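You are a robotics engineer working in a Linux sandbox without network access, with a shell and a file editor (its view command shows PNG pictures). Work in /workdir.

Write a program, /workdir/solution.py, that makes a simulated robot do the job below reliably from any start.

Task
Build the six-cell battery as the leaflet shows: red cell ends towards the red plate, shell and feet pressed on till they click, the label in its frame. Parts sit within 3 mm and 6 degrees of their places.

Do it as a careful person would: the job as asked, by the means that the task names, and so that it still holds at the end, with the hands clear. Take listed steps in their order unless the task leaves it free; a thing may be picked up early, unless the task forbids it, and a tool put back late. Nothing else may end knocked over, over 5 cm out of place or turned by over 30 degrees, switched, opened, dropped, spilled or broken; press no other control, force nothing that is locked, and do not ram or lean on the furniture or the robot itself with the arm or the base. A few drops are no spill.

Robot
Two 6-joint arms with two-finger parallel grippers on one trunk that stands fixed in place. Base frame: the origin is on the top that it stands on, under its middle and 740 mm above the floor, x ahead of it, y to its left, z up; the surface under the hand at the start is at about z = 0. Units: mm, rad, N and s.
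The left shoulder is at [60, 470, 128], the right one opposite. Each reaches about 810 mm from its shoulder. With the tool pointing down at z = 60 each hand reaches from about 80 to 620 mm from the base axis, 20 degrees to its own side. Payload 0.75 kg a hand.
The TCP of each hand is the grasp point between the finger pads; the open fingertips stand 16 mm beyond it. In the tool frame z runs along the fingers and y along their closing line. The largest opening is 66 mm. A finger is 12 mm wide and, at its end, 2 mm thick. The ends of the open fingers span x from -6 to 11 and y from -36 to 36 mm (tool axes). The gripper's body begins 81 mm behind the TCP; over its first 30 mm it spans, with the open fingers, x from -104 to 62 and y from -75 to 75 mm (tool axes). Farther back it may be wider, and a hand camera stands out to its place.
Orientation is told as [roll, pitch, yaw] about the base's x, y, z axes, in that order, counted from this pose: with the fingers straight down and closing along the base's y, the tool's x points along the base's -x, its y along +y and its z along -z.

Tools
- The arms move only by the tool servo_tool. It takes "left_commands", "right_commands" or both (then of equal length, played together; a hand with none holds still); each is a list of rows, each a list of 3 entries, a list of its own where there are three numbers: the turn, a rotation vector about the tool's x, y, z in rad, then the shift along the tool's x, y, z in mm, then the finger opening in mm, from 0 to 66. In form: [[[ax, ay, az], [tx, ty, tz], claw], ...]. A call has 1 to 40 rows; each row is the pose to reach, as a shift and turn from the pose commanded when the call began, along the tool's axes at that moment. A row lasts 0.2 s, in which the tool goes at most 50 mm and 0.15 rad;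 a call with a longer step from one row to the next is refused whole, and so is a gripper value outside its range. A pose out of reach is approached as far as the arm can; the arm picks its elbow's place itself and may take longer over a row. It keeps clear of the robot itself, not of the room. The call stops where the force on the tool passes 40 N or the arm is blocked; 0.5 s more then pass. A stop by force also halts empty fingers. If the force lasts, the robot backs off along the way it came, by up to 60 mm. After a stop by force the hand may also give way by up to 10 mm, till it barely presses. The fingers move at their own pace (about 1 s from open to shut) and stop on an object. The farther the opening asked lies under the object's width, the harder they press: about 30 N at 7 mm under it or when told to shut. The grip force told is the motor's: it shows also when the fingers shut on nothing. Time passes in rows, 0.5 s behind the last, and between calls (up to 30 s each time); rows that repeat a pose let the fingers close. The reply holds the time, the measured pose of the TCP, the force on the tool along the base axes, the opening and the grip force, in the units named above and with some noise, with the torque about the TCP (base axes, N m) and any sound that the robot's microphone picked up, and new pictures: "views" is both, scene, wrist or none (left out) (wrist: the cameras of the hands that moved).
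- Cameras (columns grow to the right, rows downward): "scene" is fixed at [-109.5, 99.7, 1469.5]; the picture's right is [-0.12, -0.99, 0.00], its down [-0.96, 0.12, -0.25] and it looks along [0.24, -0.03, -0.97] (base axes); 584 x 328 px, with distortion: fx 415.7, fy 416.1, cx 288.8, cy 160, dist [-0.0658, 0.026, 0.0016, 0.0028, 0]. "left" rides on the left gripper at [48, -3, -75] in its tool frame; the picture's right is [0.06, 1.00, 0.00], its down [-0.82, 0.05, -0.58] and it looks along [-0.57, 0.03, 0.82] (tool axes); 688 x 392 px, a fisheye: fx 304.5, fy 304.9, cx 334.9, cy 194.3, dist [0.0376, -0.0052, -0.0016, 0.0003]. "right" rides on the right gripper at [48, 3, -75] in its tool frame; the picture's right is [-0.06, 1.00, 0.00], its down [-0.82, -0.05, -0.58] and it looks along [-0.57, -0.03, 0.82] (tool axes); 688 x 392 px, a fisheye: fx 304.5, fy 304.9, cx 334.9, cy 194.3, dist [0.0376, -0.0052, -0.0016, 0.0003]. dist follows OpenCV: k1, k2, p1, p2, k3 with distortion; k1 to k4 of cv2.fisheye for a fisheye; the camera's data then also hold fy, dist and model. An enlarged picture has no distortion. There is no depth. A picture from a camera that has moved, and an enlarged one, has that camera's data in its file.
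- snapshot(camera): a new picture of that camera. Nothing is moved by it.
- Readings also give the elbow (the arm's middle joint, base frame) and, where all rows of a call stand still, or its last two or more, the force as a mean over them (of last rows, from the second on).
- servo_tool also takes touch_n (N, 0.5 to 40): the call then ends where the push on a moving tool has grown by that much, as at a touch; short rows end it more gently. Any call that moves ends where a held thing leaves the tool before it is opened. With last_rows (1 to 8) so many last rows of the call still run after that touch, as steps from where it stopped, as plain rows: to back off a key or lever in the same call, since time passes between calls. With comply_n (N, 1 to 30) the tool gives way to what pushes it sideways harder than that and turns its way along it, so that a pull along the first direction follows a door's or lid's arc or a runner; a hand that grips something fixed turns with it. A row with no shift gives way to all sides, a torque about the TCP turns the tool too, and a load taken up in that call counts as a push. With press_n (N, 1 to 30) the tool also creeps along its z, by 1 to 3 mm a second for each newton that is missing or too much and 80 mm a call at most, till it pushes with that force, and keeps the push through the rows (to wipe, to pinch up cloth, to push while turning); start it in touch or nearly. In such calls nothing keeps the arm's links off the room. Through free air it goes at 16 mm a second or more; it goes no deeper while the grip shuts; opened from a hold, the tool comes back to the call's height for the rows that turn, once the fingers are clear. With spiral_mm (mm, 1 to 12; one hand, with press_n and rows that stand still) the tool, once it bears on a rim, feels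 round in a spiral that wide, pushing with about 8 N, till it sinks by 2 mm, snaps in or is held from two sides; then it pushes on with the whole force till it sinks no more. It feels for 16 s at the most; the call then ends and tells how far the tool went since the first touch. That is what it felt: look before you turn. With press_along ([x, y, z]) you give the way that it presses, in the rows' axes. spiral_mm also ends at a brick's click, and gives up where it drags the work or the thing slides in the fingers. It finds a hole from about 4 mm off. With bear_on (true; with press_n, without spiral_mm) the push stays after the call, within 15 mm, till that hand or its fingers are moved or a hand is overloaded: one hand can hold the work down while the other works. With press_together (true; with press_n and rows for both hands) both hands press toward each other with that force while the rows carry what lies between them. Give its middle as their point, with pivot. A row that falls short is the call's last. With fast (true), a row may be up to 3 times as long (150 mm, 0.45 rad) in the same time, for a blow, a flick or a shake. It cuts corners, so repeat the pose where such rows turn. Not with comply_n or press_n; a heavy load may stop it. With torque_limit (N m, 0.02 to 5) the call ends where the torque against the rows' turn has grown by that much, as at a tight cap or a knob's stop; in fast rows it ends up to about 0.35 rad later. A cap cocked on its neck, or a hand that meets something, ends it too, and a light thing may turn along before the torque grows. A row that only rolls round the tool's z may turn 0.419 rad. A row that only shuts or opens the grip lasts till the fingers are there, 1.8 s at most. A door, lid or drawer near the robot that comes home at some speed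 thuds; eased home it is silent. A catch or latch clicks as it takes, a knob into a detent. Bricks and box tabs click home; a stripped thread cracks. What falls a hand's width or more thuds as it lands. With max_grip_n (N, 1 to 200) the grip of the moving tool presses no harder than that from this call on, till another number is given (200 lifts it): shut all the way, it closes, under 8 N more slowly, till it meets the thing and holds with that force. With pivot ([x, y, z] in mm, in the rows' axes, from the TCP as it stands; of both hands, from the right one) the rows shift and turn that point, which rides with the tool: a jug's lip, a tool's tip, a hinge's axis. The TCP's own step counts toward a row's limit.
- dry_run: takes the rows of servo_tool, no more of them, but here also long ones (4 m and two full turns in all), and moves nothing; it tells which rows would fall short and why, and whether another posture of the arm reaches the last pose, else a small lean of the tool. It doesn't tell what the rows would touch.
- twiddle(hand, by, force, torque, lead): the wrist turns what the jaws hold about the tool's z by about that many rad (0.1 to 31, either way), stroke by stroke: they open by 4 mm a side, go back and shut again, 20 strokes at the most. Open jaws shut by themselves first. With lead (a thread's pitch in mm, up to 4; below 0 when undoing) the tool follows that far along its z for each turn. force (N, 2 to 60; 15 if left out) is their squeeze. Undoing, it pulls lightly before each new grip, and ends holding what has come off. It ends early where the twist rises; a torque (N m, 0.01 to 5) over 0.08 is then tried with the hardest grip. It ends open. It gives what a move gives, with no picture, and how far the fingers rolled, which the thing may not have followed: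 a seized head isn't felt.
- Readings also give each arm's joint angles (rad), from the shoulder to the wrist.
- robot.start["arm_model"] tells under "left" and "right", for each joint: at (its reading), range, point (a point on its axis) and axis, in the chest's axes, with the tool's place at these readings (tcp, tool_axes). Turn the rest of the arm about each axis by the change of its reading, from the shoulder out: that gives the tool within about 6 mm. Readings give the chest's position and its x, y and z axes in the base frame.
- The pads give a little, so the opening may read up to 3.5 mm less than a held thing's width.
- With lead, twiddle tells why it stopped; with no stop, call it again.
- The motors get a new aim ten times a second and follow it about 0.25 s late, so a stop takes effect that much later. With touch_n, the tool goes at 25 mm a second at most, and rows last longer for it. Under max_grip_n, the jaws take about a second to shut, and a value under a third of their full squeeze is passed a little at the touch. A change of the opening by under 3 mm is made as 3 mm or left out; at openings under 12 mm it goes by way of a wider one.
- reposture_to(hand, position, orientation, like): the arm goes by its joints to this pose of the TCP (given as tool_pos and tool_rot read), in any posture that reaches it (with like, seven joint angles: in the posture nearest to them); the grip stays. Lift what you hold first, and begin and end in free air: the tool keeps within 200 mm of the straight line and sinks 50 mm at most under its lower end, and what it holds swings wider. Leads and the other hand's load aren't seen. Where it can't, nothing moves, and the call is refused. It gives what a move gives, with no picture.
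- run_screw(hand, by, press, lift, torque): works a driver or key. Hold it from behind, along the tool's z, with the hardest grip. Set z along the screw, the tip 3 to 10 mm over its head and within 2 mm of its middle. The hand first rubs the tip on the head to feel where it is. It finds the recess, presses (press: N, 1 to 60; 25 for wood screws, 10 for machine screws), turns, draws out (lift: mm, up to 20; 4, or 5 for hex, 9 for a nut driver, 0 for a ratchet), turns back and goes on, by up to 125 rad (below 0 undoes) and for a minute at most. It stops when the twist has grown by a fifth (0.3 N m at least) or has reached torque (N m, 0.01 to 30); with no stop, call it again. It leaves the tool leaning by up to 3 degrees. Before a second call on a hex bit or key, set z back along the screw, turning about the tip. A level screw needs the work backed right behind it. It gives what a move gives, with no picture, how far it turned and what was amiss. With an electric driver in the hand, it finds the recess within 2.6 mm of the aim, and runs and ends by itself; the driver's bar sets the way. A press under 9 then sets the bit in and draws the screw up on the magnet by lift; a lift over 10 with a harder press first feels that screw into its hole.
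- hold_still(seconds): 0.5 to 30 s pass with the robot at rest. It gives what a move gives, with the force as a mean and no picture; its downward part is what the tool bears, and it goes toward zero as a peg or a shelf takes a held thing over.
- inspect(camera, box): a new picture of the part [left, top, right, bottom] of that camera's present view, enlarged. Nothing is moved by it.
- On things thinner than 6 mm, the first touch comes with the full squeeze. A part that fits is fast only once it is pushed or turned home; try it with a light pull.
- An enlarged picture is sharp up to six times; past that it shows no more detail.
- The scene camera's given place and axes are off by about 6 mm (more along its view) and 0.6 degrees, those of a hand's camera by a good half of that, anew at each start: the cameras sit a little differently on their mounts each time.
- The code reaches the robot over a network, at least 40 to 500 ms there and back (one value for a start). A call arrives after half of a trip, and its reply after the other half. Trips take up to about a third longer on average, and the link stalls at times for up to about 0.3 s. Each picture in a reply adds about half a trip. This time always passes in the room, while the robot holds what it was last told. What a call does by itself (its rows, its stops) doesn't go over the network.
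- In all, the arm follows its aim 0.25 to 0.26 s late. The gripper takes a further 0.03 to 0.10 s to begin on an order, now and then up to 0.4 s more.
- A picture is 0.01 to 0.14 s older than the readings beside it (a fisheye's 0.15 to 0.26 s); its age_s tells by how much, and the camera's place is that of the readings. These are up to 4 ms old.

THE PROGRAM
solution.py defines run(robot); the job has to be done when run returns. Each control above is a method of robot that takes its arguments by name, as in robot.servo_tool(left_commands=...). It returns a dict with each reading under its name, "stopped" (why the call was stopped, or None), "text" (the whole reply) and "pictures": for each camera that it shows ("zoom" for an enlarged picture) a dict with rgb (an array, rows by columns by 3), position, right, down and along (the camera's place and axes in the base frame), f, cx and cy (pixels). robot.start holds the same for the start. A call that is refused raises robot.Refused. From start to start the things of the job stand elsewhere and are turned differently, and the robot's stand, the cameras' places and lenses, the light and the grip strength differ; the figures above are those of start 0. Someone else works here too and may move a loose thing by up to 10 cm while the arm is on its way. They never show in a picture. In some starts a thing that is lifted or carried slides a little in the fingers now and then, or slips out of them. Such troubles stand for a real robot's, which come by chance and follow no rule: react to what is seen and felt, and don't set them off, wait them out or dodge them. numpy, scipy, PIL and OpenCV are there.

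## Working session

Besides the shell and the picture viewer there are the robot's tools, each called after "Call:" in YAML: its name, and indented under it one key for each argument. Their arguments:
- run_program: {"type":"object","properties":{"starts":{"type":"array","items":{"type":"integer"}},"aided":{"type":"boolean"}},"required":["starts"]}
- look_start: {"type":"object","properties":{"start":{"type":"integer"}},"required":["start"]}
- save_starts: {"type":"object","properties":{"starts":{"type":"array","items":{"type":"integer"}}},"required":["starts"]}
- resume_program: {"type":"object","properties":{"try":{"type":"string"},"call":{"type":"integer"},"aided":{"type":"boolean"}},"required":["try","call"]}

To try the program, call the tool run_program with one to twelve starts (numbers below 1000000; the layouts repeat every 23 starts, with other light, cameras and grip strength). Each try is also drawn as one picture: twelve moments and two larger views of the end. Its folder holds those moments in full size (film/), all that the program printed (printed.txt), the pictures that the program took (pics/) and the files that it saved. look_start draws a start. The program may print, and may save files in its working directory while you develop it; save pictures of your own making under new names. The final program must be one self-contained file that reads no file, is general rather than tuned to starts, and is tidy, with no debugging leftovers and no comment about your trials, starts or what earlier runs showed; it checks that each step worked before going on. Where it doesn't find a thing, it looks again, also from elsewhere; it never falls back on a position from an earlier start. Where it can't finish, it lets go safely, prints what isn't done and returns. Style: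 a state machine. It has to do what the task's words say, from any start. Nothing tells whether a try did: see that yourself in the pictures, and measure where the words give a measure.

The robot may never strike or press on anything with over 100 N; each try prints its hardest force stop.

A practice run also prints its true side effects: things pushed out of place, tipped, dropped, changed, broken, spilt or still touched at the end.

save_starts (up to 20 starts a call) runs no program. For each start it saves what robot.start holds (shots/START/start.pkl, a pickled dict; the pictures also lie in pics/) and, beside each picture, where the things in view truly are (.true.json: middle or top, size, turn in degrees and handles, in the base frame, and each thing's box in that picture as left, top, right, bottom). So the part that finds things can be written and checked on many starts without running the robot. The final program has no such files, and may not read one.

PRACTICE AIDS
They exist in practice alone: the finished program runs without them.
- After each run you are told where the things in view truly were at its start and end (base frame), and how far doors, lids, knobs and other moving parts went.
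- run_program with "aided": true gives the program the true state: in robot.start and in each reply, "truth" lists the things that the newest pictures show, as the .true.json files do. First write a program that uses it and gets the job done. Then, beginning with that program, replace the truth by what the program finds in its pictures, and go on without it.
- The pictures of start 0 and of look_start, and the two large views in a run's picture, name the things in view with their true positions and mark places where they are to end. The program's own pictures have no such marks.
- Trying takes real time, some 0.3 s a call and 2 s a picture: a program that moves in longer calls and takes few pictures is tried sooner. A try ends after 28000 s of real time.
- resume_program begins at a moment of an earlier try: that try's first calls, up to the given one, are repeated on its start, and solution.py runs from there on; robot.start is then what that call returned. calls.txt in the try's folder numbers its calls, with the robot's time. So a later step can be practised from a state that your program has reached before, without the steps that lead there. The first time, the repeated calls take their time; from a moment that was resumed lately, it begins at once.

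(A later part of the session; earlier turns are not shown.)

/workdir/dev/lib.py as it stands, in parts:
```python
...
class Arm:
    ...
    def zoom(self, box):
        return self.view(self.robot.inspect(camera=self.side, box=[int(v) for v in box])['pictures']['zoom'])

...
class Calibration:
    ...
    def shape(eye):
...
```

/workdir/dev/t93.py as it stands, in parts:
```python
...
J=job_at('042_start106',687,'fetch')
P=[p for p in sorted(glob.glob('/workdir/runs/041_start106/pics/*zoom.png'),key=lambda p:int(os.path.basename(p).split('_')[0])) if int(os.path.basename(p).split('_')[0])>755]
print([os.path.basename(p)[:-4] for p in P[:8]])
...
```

View /tmp/end.png

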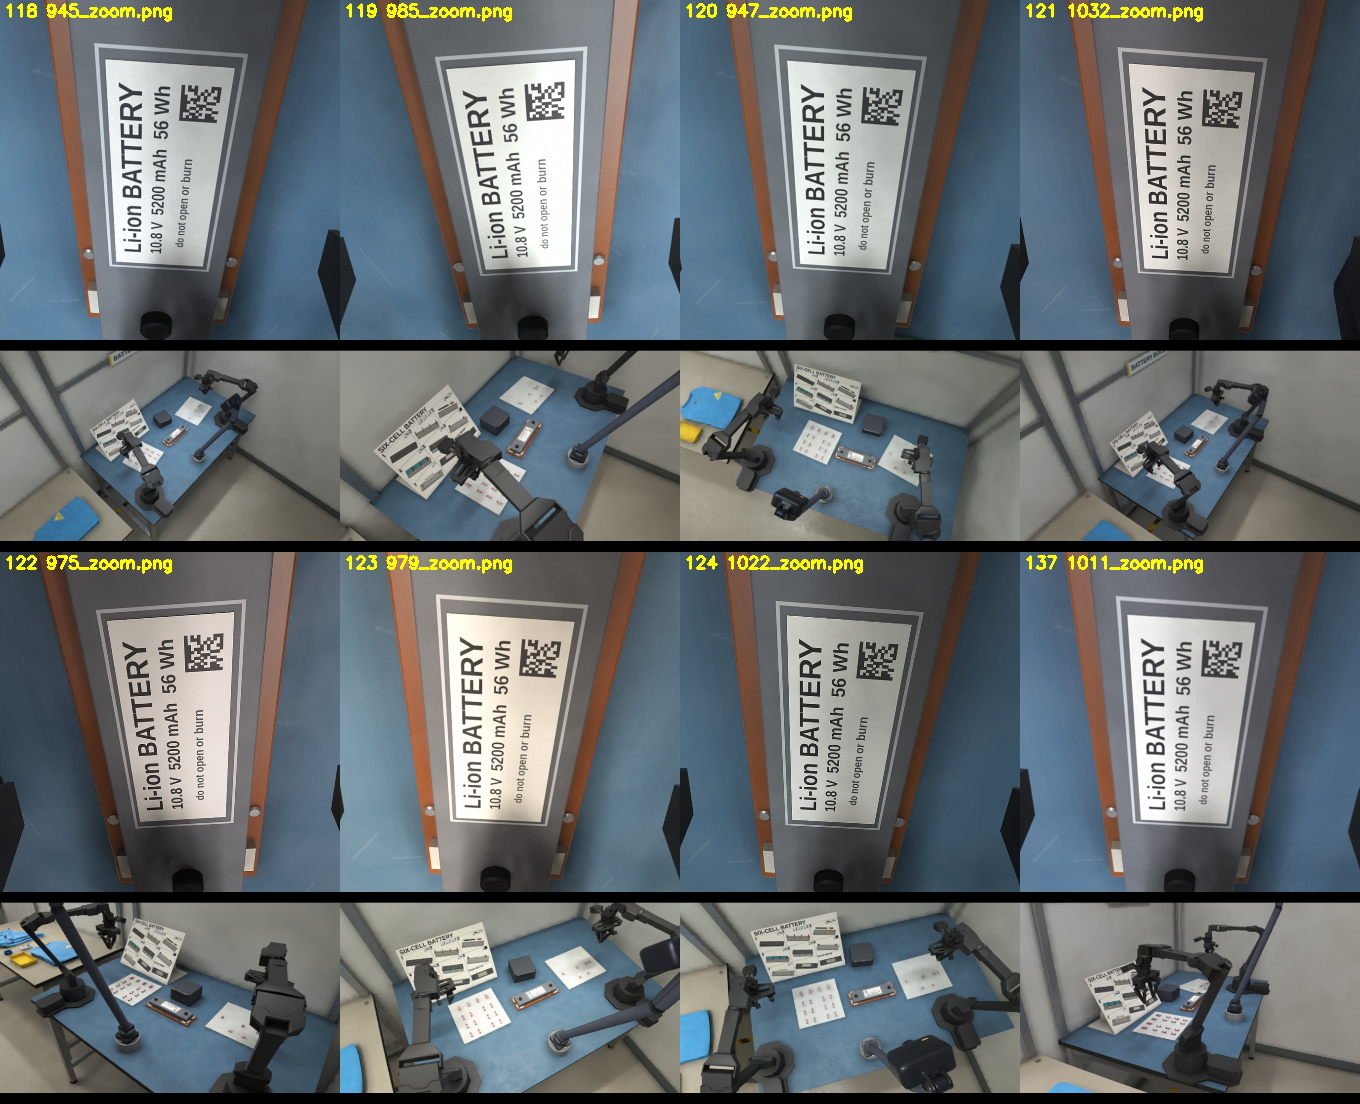

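Call:
run_program:
  starts: [138,139,140,148,126,150,128,152]

```text
start 138: the program ran to its end; ended at 1904 s after 974 calls; force stops 0; side effects: none; picture: runs/047_start138/film.png
truly, at the start (base frame, mm): round cell middle [141.0, -19.0, 9.0], turned 21.0 degrees; round cell middle [407.0, 22.0, 9.0], turned 133.0 degrees; round cell middle [251.0, 324.0, 17.0], turned -148.0 degrees; round cell middle [125.0, 132.0, 13.0], turned -140.0 degrees; round cell middle [393.0, -103.0, 9.0], turned -81.0 degrees; round cell middle [142.0, -144.0, 9.0], turned 109.0 degrees; black contact plate middle [335.0, 178.0, 15.0], turned -110.0 degrees; white contact plate middle [369.0, 273.0, 15.0], turned -110.0 degrees; white contact plate middle [319.0, 131.0, 15.0], turned -110.0 degrees; red contact plate middle [352.0, 226.0, 15.0], turned -110.0 degrees; green protection board middle [72.0, -256.0, 9.0], turned -105.0 degrees; yellow connector middle [178.0, -255.0, 9.0], turned 159.0 degrees; rating label middle [463.0, -133.0, 75.0], turned -79.0 degrees; upper shell middle [441.0, -372.0, 16.0], turned 82.0 degrees; rubber foot middle [317.0, -449.0, 10.0], turned 34.0 degrees; rubber foot middle [354.0, -235.0, 4.0], turned 129.0 degrees
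truly, at the end (base frame, mm): round cell middle [281.0, -100.0, 19.0], turned -90.0 degrees; round cell middle [281.0, -30.0, 19.0], turned -90.0 degrees; round cell middle [260.0, -171.0, 19.0], turned -90.0 degrees; round cell middle [282.0, -171.0, 19.0], turned -90.0 degrees; white contact plate middle [270.0, -136.0, 19.0], turned 90.0 degrees; green protection board middle [296.0, -71.0, 19.0], turned -90.0 degrees; yellow connector middle [297.0, -170.0, 19.0], turned -90.0 degrees; rating label middle [275.0, -100.0, 32.0], turned 0.0 degrees; upper shell middle [275.0, -100.0, 26.0], turned 90.0 degrees; rubber foot middle [275.0, -190.0, 36.0], turned 153.0 degrees; rubber foot middle [275.0, -10.0, 36.0], turned 90.0 degrees; parts board middle [332.0, -433.0, 6.0], turned -84.0 degrees; parts board middle [275.0, 227.0, 7.0], turned -110.0 degrees; lower shell middle [275.0, -100.0, 15.0], turned -90.0 degrees; leaflet middle [584.0, 213.0, 133.0], turned -90.0 degrees; label feeder middle [500.0, -126.0, 38.0], turned -79.0 degrees
Trouble: the fingers do not get round the foot
The battery is built

start 139: the program ran to its end; ended at 2034 s after 1020 calls; force stops 0; side effects: none; picture: runs/047_start139/film.png
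truly, at the start (base frame, mm): round cell middle [172.0, 233.0, 13.0], turned -17.0 degrees; round cell middle [332.0, 72.0, 15.0], turned -22.0 degrees; round cell middle [373.0, 398.0, 9.0], turned 14.0 degrees; round cell middle [114.0, -133.0, 9.0], turned 109.0 degrees; round cell middle [240.0, 370.0, 9.0], turned -80.0 degrees; round cell middle [13.0, 117.0, 9.0], turned 143.0 degrees; black contact plate middle [377.0, 165.0, 15.0], turned -90.0 degrees; white contact plate middle [377.0, 265.0, 15.0], turned -90.0 degrees; white contact plate middle [377.0, 115.0, 15.0], turned -90.0 degrees; red contact plate middle [377.0, 215.0, 15.0], turned -90.0 degrees; green protection board middle [286.0, -573.0, 15.0], turned -88.0 degrees; yellow connector middle [235.0, -453.0, 12.0], turned -29.0 degrees; rating label middle [357.0, -38.0, 75.0], turned -90.0 degrees; upper shell middle [550.0, -291.0, 10.0], turned -56.0 degrees; rubber foot middle [206.0, -103.0, 4.0], turned -110.0 degrees; rubber foot middle [449.0, -148.0, 4.0], turned -127.0 degrees
truly, at the end (base frame, mm): round cell middle [259.0, -99.0, 19.0], turned -90.0 degrees; round cell middle [259.0, -170.0, 19.0], turned -90.0 degrees; round cell middle [282.0, -170.0, 19.0], turned -90.0 degrees; round cell middle [282.0, -100.0, 19.0], turned -90.0 degrees; rating label middle [275.0, -101.0, 32.0], turned 180.0 degrees; upper shell middle [275.0, -100.0, 26.0], turned 90.0 degrees; rubber foot middle [275.0, -10.0, 36.0], turned -76.0 degrees; rubber foot middle [275.0, -190.0, 36.0], turned -150.0 degrees; parts board middle [363.0, -444.0, 6.0], turned -88.0 degrees; parts board middle [305.0, 191.0, 7.0], turned -90.0 degrees; lower shell middle [275.0, -100.0, 15.0], turned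 -90.0 degrees; leaflet middle [583.0, 181.0, 133.0], turned -89.0 degrees; label feeder middle [395.0, -39.0, 38.0], turned -90.0 degrees
The battery is built

start 140: the program ran to its end; ended at 2070 s after 966 calls; force stops 0; side effects: none; picture: runs/047_start140/film.png
truly, at the start (base frame, mm): round cell middle [248.0, 187.0, 15.0], turned 170.0 degrees; round cell middle [276.0, 474.0, 9.0], turned -63.0 degrees; round cell middle [-8.0, 231.0, 9.0], turned -133.0 degrees; round cell middle [319.0, 449.0, 12.0], turned -119.0 degrees; round cell middle [368.0, 76.0, 9.0], turned 67.0 degrees; round cell middle [38.0, 162.0, 9.0], turned -16.0 degrees; black contact plate middle [373.0, 270.0, 15.0], turned -94.0 degrees; white contact plate middle [381.0, 370.0, 15.0], turned -94.0 degrees; white contact plate middle [369.0, 220.0, 15.0], turned -94.0 degrees; red contact plate middle [377.0, 320.0, 15.0], turned -94.0 degrees; green protection board middle [128.0, 54.0, 9.0], turned -172.0 degrees; yellow connector middle [224.0, -284.0, 15.0], turned 65.0 degrees; rating label middle [435.0, -16.0, 75.0], turned -83.0 degrees; upper shell middle [491.0, -204.0, 14.0], turned 173.0 degrees; rubber foot middle [161.0, -242.0, 4.0], turned -47.0 degrees; rubber foot middle [388.0, -370.0, 10.0], turned -77.0 degrees
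truly, at the end (base frame, mm): round cell middle [281.0, -1.0, 19.0], turned -90.0 degrees; round cell middle [281.0, -71.0, 19.0], turned -90.0 degrees; green protection board middle [297.0, 30.0, 19.0], turned -90.0 degrees; rating label middle [275.0, -1.0, 32.0], turned 0.0 degrees; upper shell middle [275.0, 0.0, 26.0], turned -90.0 degrees; rubber foot middle [275.0, 90.0, 36.0], turned -49.0 degrees; rubber foot middle [275.0, -90.0, 36.0], turned -18.0 degrees; parts board middle [329.0, -318.0, 6.0], turned -101.0 degrees; parts board middle [303.0, 300.0, 7.0], turned -94.0 degrees; leaflet middle [556.0, 383.0, 133.0], turned -88.0 degrees
Trouble: the white plate lies askew
The battery is built

start 148: the program ran to its end; ended at 1856 s after 924 calls; force stops 0; side effects: none; picture: runs/047_start148/film.png
truly, at the start (base frame, mm): round cell middle [101.0, 325.0, 9.0], turned -30.0 degrees; round cell middle [234.0, 300.0, 15.0], turned 22.0 degrees; round cell middle [65.0, 77.0, 9.0], turned 26.0 degrees; round cell middle [383.0, 483.0, 9.0], turned 107.0 degrees; round cell middle [368.0, 403.0, 15.0], turned -13.0 degrees; round cell middle [404.0, 113.0, 9.0], turned -85.0 degrees; black contact plate middle [377.0, 265.0, 15.0], turned -90.0 degrees; white contact plate middle [377.0, 365.0, 15.0], turned -90.0 degrees; white contact plate middle [377.0, 215.0, 15.0], turned -90.0 degrees; red contact plate middle [377.0, 315.0, 15.0], turned -90.0 degrees; green protection board middle [452.0, -127.0, 9.0], turned 43.0 degrees; yellow connector middle [415.0, -455.0, 15.0], turned 106.0 degrees; rating label middle [363.0, 0.0, 75.0], turned -88.0 degrees; upper shell middle [479.0, -316.0, 16.0], turned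 -38.0 degrees; rubber foot middle [191.0, -133.0, 4.0], turned -73.0 degrees; rubber foot middle [350.0, -391.0, 14.0], turned -107.0 degrees
truly, at the end (base frame, mm): round cell middle [281.0, 0.0, 19.0], turned -90.0 degrees; round cell middle [282.0, -70.0, 19.0], turned -90.0 degrees; rating label middle [274.0, 0.0, 32.0], turned 180.0 degrees; upper shell middle [275.0, 0.0, 26.0], turned -90.0 degrees; rubber foot middle [275.0, 90.0, 36.0], turned -99.0 degrees; rubber foot middle [275.0, -90.0, 36.0], turned -144.0 degrees; parts board middle [305.0, 290.0, 7.0], turned -90.0 degrees; parts board middle [361.0, -333.0, 6.0], turned -90.0 degrees; leaflet middle [584.0, 300.0, 133.0], turned -90.0 degrees
The battery is built

start 126: the program ran to its end; ended at 1914 s after 965 calls; force stops 0; side effects: none; picture: runs/047_start126/film.png
truly, at the start (base frame, mm): round cell middle [200.0, 518.0, 14.0], turned -74.0 degrees; round cell middle [459.0, 421.0, 9.0], turned -135.0 degrees; round cell middle [252.0, 568.0, 9.0], turned 54.0 degrees; round cell middle [104.0, 114.0, 9.0], turned -110.0 degrees; round cell middle [379.0, 136.0, 9.0], turned 92.0 degrees; round cell middle [100.0, 292.0, 9.0], turned 68.0 degrees; black contact plate middle [377.0, 365.0, 15.0], turned -90.0 degrees; white contact plate middle [377.0, 465.0, 15.0], turned -90.0 degrees; white contact plate middle [377.0, 315.0, 15.0], turned -90.0 degrees; red contact plate middle [377.0, 415.0, 15.0], turned -90.0 degrees; green protection board middle [167.0, 98.0, 9.0], turned -99.0 degrees; yellow connector middle [280.0, -202.0, 15.0], turned -156.0 degrees; rating label middle [474.0, 110.0, 75.0], turned -92.0 degrees; upper shell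 middle [362.0, -157.0, 16.0], turned -108.0 degrees; rubber foot middle [475.0, -69.0, 4.0], turned 150.0 degrees; rubber foot middle [134.0, -132.0, 4.0], turned 143.0 degrees
truly, at the end (base frame, mm): round cell middle [281.0, 30.0, 19.0], turned -90.0 degrees; round cell middle [258.0, 31.0, 19.0], turned -90.0 degrees; round cell middle [281.0, 101.0, 19.0], turned -90.0 degrees; green protection board middle [296.0, 131.0, 19.0], turned -90.0 degrees; rating label middle [275.0, 100.0, 32.0], turned -180.0 degrees; upper shell middle [275.0, 100.0, 26.0], turned 90.0 degrees; rubber foot middle [274.0, 190.0, 36.0], turned 120.0 degrees; rubber foot middle [275.0, 10.0, 36.0], turned 93.0 degrees; parts board middle [305.0, 390.0, 7.0], turned -90.0 degrees; parts board middle [247.0, -247.0, 6.0], turned -106.0 degrees; leaflet middle [584.0, 400.0, 133.0], turned -90.0 degrees; lower shell middle [275.0, 100.0, 15.0], turned -90.0 degrees; label feeder middle [512.0, 108.0, 38.0], turned -92.0 degrees
The battery is built

start 150: the program ran to its end; ended at 1969 s after 1027 calls; force stops 0; side effects: none; picture: runs/047_start150/film.png
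truly, at the start (base frame, mm): round cell middle [101.0, 104.0, 9.0], turned 129.0 degrees; round cell middle [246.0, 147.0, 9.0], turned -23.0 degrees; round cell middle [130.0, 284.0, 9.0], turned -37.0 degrees; round cell middle [498.0, 93.0, 9.0], turned 26.0 degrees; round cell middle [279.0, 487.0, 9.0], turned 27.0 degrees; round cell middle [449.0, 456.0, 9.0], turned -82.0 degrees; black contact plate middle [377.0, 265.0, 15.0], turned -90.0 degrees; white contact plate middle [377.0, 365.0, 15.0], turned -90.0 degrees; white contact plate middle [377.0, 215.0, 15.0], turned -90.0 degrees; red contact plate middle [377.0, 315.0, 15.0], turned -90.0 degrees; green protection board middle [150.0, -65.0, 9.0], turned -18.0 degrees; yellow connector middle [541.0, -162.0, 9.0], turned 53.0 degrees; rating label middle [410.0, -16.0, 75.0], turned -94.0 degrees; upper shell middle [312.0, -493.0, 15.0], turned 93.0 degrees; rubber foot middle [269.0, -350.0, 13.0], turned 106.0 degrees; rubber foot middle [39.0, -276.0, 4.0], turned -11.0 degrees
truly, at the end (base frame, mm): round cell middle [260.0, -70.0, 19.0], turned -90.0 degrees; round cell middle [281.0, 0.0, 19.0], turned -90.0 degrees; round cell middle [260.0, 0.0, 19.0], turned -90.0 degrees; green protection board middle [296.0, 31.0, 19.0], turned -90.0 degrees; rating label middle [275.0, 1.0, 32.0], turned 0.0 degrees; upper shell middle [275.0, 1.0, 26.0], turned -90.0 degrees; rubber foot middle [275.0, -89.0, 36.0], turned -104.0 degrees; rubber foot middle [275.0, 91.0, 36.0], turned 115.0 degrees; parts board middle [280.0, -336.0, 6.0], turned -87.0 degrees; parts board middle [305.0, 291.0, 7.0], turned -90.0 degrees; leaflet middle [587.0, 357.0, 133.0], turned -90.0 degrees
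The battery is built

start 128: the program ran to its end; ended at 1694 s after 914 calls; force stops 0; side effects: none; picture: runs/047_start128/film.png
truly, at the start (base frame, mm): round cell middle [223.0, 544.0, 9.0], turned -157.0 degrees; round cell middle [29.0, 166.0, 9.0], turned -144.0 degrees; round cell middle [381.0, 56.0, 9.0], turned -52.0 degrees; round cell middle [191.0, 37.0, 9.0], turned 69.0 degrees; round cell middle [117.0, 222.0, 9.0], turned 40.0 degrees; round cell middle [31.0, 273.0, 9.0], turned 83.0 degrees; black contact plate middle [398.0, 352.0, 15.0], turned -89.0 degrees; white contact plate middle [396.0, 452.0, 15.0], turned -89.0 degrees; white contact plate middle [400.0, 302.0, 15.0], turned -89.0 degrees; red contact plate middle [397.0, 402.0, 15.0], turned -89.0 degrees; green protection board middle [246.0, -235.0, 15.0], turned 179.0 degrees; yellow connector middle [126.0, -59.0, 9.0], turned -40.0 degrees; rating label middle [477.0, 73.0, 75.0], turned -78.0 degrees; upper shell middle [450.0, -286.0, 15.0], turned -148.0 degrees; rubber foot middle [387.0, 140.0, 4.0], turned 97.0 degrees; rubber foot middle [269.0, -107.0, 10.0], turned 173.0 degrees
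truly, at the end (base frame, mm): round cell middle [282.0, 100.0, 19.0], turned -90.0 degrees; round cell middle [259.0, 30.0, 19.0], turned -90.0 degrees; round cell middle [281.0, 29.0, 19.0], turned -90.0 degrees; round cell middle [259.0, 100.0, 19.0], turned -90.0 degrees; round cell middle [282.0, 171.0, 19.0], turned -90.0 degrees; green protection board middle [296.0, 131.0, 19.0], turned 90.0 degrees; yellow connector middle [297.0, 31.0, 19.0], turned -90.0 degrees; rating label middle [275.0, 101.0, 32.0], turned 180.0 degrees; upper shell middle [275.0, 100.0, 26.0], turned 90.0 degrees; rubber foot middle [275.0, 190.0, 36.0], turned 41.0 degrees; rubber foot middle [275.0, 10.0, 36.0], turned 171.0 degrees; parts board middle [326.0, 376.0, 7.0], turned -89.0 degrees; parts board middle [324.0, -196.0, 6.0], turned -104.0 degrees; leaflet middle [577.0, 412.0, 133.0], turned -93.0 degrees; lower shell middle [275.0, 100.0, 15.0], turned -90.0 degrees; label feeder middle [514.0, 81.0, 38.0], turned -78.0 degrees
The battery is built

start 152: the program ran to its end; ended at 1771 s after 982 calls; force stops 0; side effects: none; picture: runs/047_start152/film.png
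truly, at the start (base frame, mm): round cell middle [62.0, 99.0, 9.0], turned 128.0 degrees; round cell middle [360.0, 21.0, 12.0], turned -71.0 degrees; round cell middle [466.0, 56.0, 9.0], turned 116.0 degrees; round cell middle [401.0, 343.0, 9.0], turned -40.0 degrees; round cell middle [281.0, 66.0, 15.0], turned -151.0 degrees; round cell middle [147.0, -82.0, 9.0], turned 105.0 degrees; black contact plate middle [391.0, 143.0, 15.0], turned -92.0 degrees; white contact plate middle [395.0, 242.0, 15.0], turned -92.0 degrees; white contact plate middle [390.0, 93.0, 15.0], turned -92.0 degrees; red contact plate middle [393.0, 192.0, 15.0], turned -92.0 degrees; green protection board middle [338.0, -591.0, 9.0], turned 150.0 degrees; yellow connector middle [291.0, -309.0, 15.0], turned 113.0 degrees; rating label middle [429.0, -93.0, 75.0], turned -107.0 degrees; upper shell middle [449.0, -290.0, 15.0], turned 37.0 degrees; rubber foot middle [137.0, -169.0, 4.0], turned 92.0 degrees; rubber foot middle [199.0, -175.0, 4.0], turned -24.0 degrees
truly, at the end (base frame, mm): round cell middle [259.0, -30.0, 19.0], turned -90.0 degrees; round cell middle [259.0, -172.0, 19.0], turned -90.0 degrees; round cell middle [259.0, -101.0, 19.0], turned -90.0 degrees; round cell middle [282.0, -171.0, 19.0], turned -90.0 degrees; yellow connector middle [297.0, -170.0, 19.0], turned 90.0 degrees; rating label middle [275.0, -100.0, 32.0], turned 0.0 degrees; upper shell middle [275.0, -100.0, 26.0], turned 90.0 degrees; rubber foot middle [275.0, -10.0, 36.0], turned 94.0 degrees; rubber foot middle [275.0, -190.0, 36.0], turned 36.0 degrees; parts board middle [311.0, -379.0, 6.0], turned -97.0 degrees; parts board middle [320.0, 170.0, 7.0], turned -92.0 degrees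; lower shell middle [275.0, -100.0, 15.0], turned -90.0 degrees; leaflet middle [584.0, 200.0, 133.0], turned -90.0 degrees; label feeder middle [466.0, -104.0, 38.0], turned -107.0 degrees
The battery is built
```

```bash
cd /workdir; python3 dev/open_check.py 047; cat > dev/end_check.py <<'EOF'
import cv2,glob,os,sys,numpy as np
ims=[]
for d in sorted(glob.glob(f'/workdir/runs/{sys.argv[1]}_start*')):
    ps=sorted([p for p in glob.glob(d+'/pics/*zoom.png')],key=lambda p:int(os.path.basename(p).split('_')[0]))
    im=cv2.resize(cv2.imread(ps[-1]),(340,340)); cv2.putText(im,d.split('start')[-1]+' '+os.path.basename(ps[-1]),(4,16),0,0.55,(0,255,255),2)
    f=cv2.imread(sorted(glob.glob(d+'/film/*'))[-1]); f=cv2.resize(f,(340,int(340*f.shape[0]/f.shape[1])))
    ims.append(np.vstack([im,f]))
while len(ims)%4: ims.append(0*ims[0])
cv2.imwrite('/tmp/end.png',np.vstack([np.hstack(ims[i:i+4]) for i in range(0,len(ims),4)]))
EOF
python3 dev/end_check.py 047
```

```text
(no output)
```

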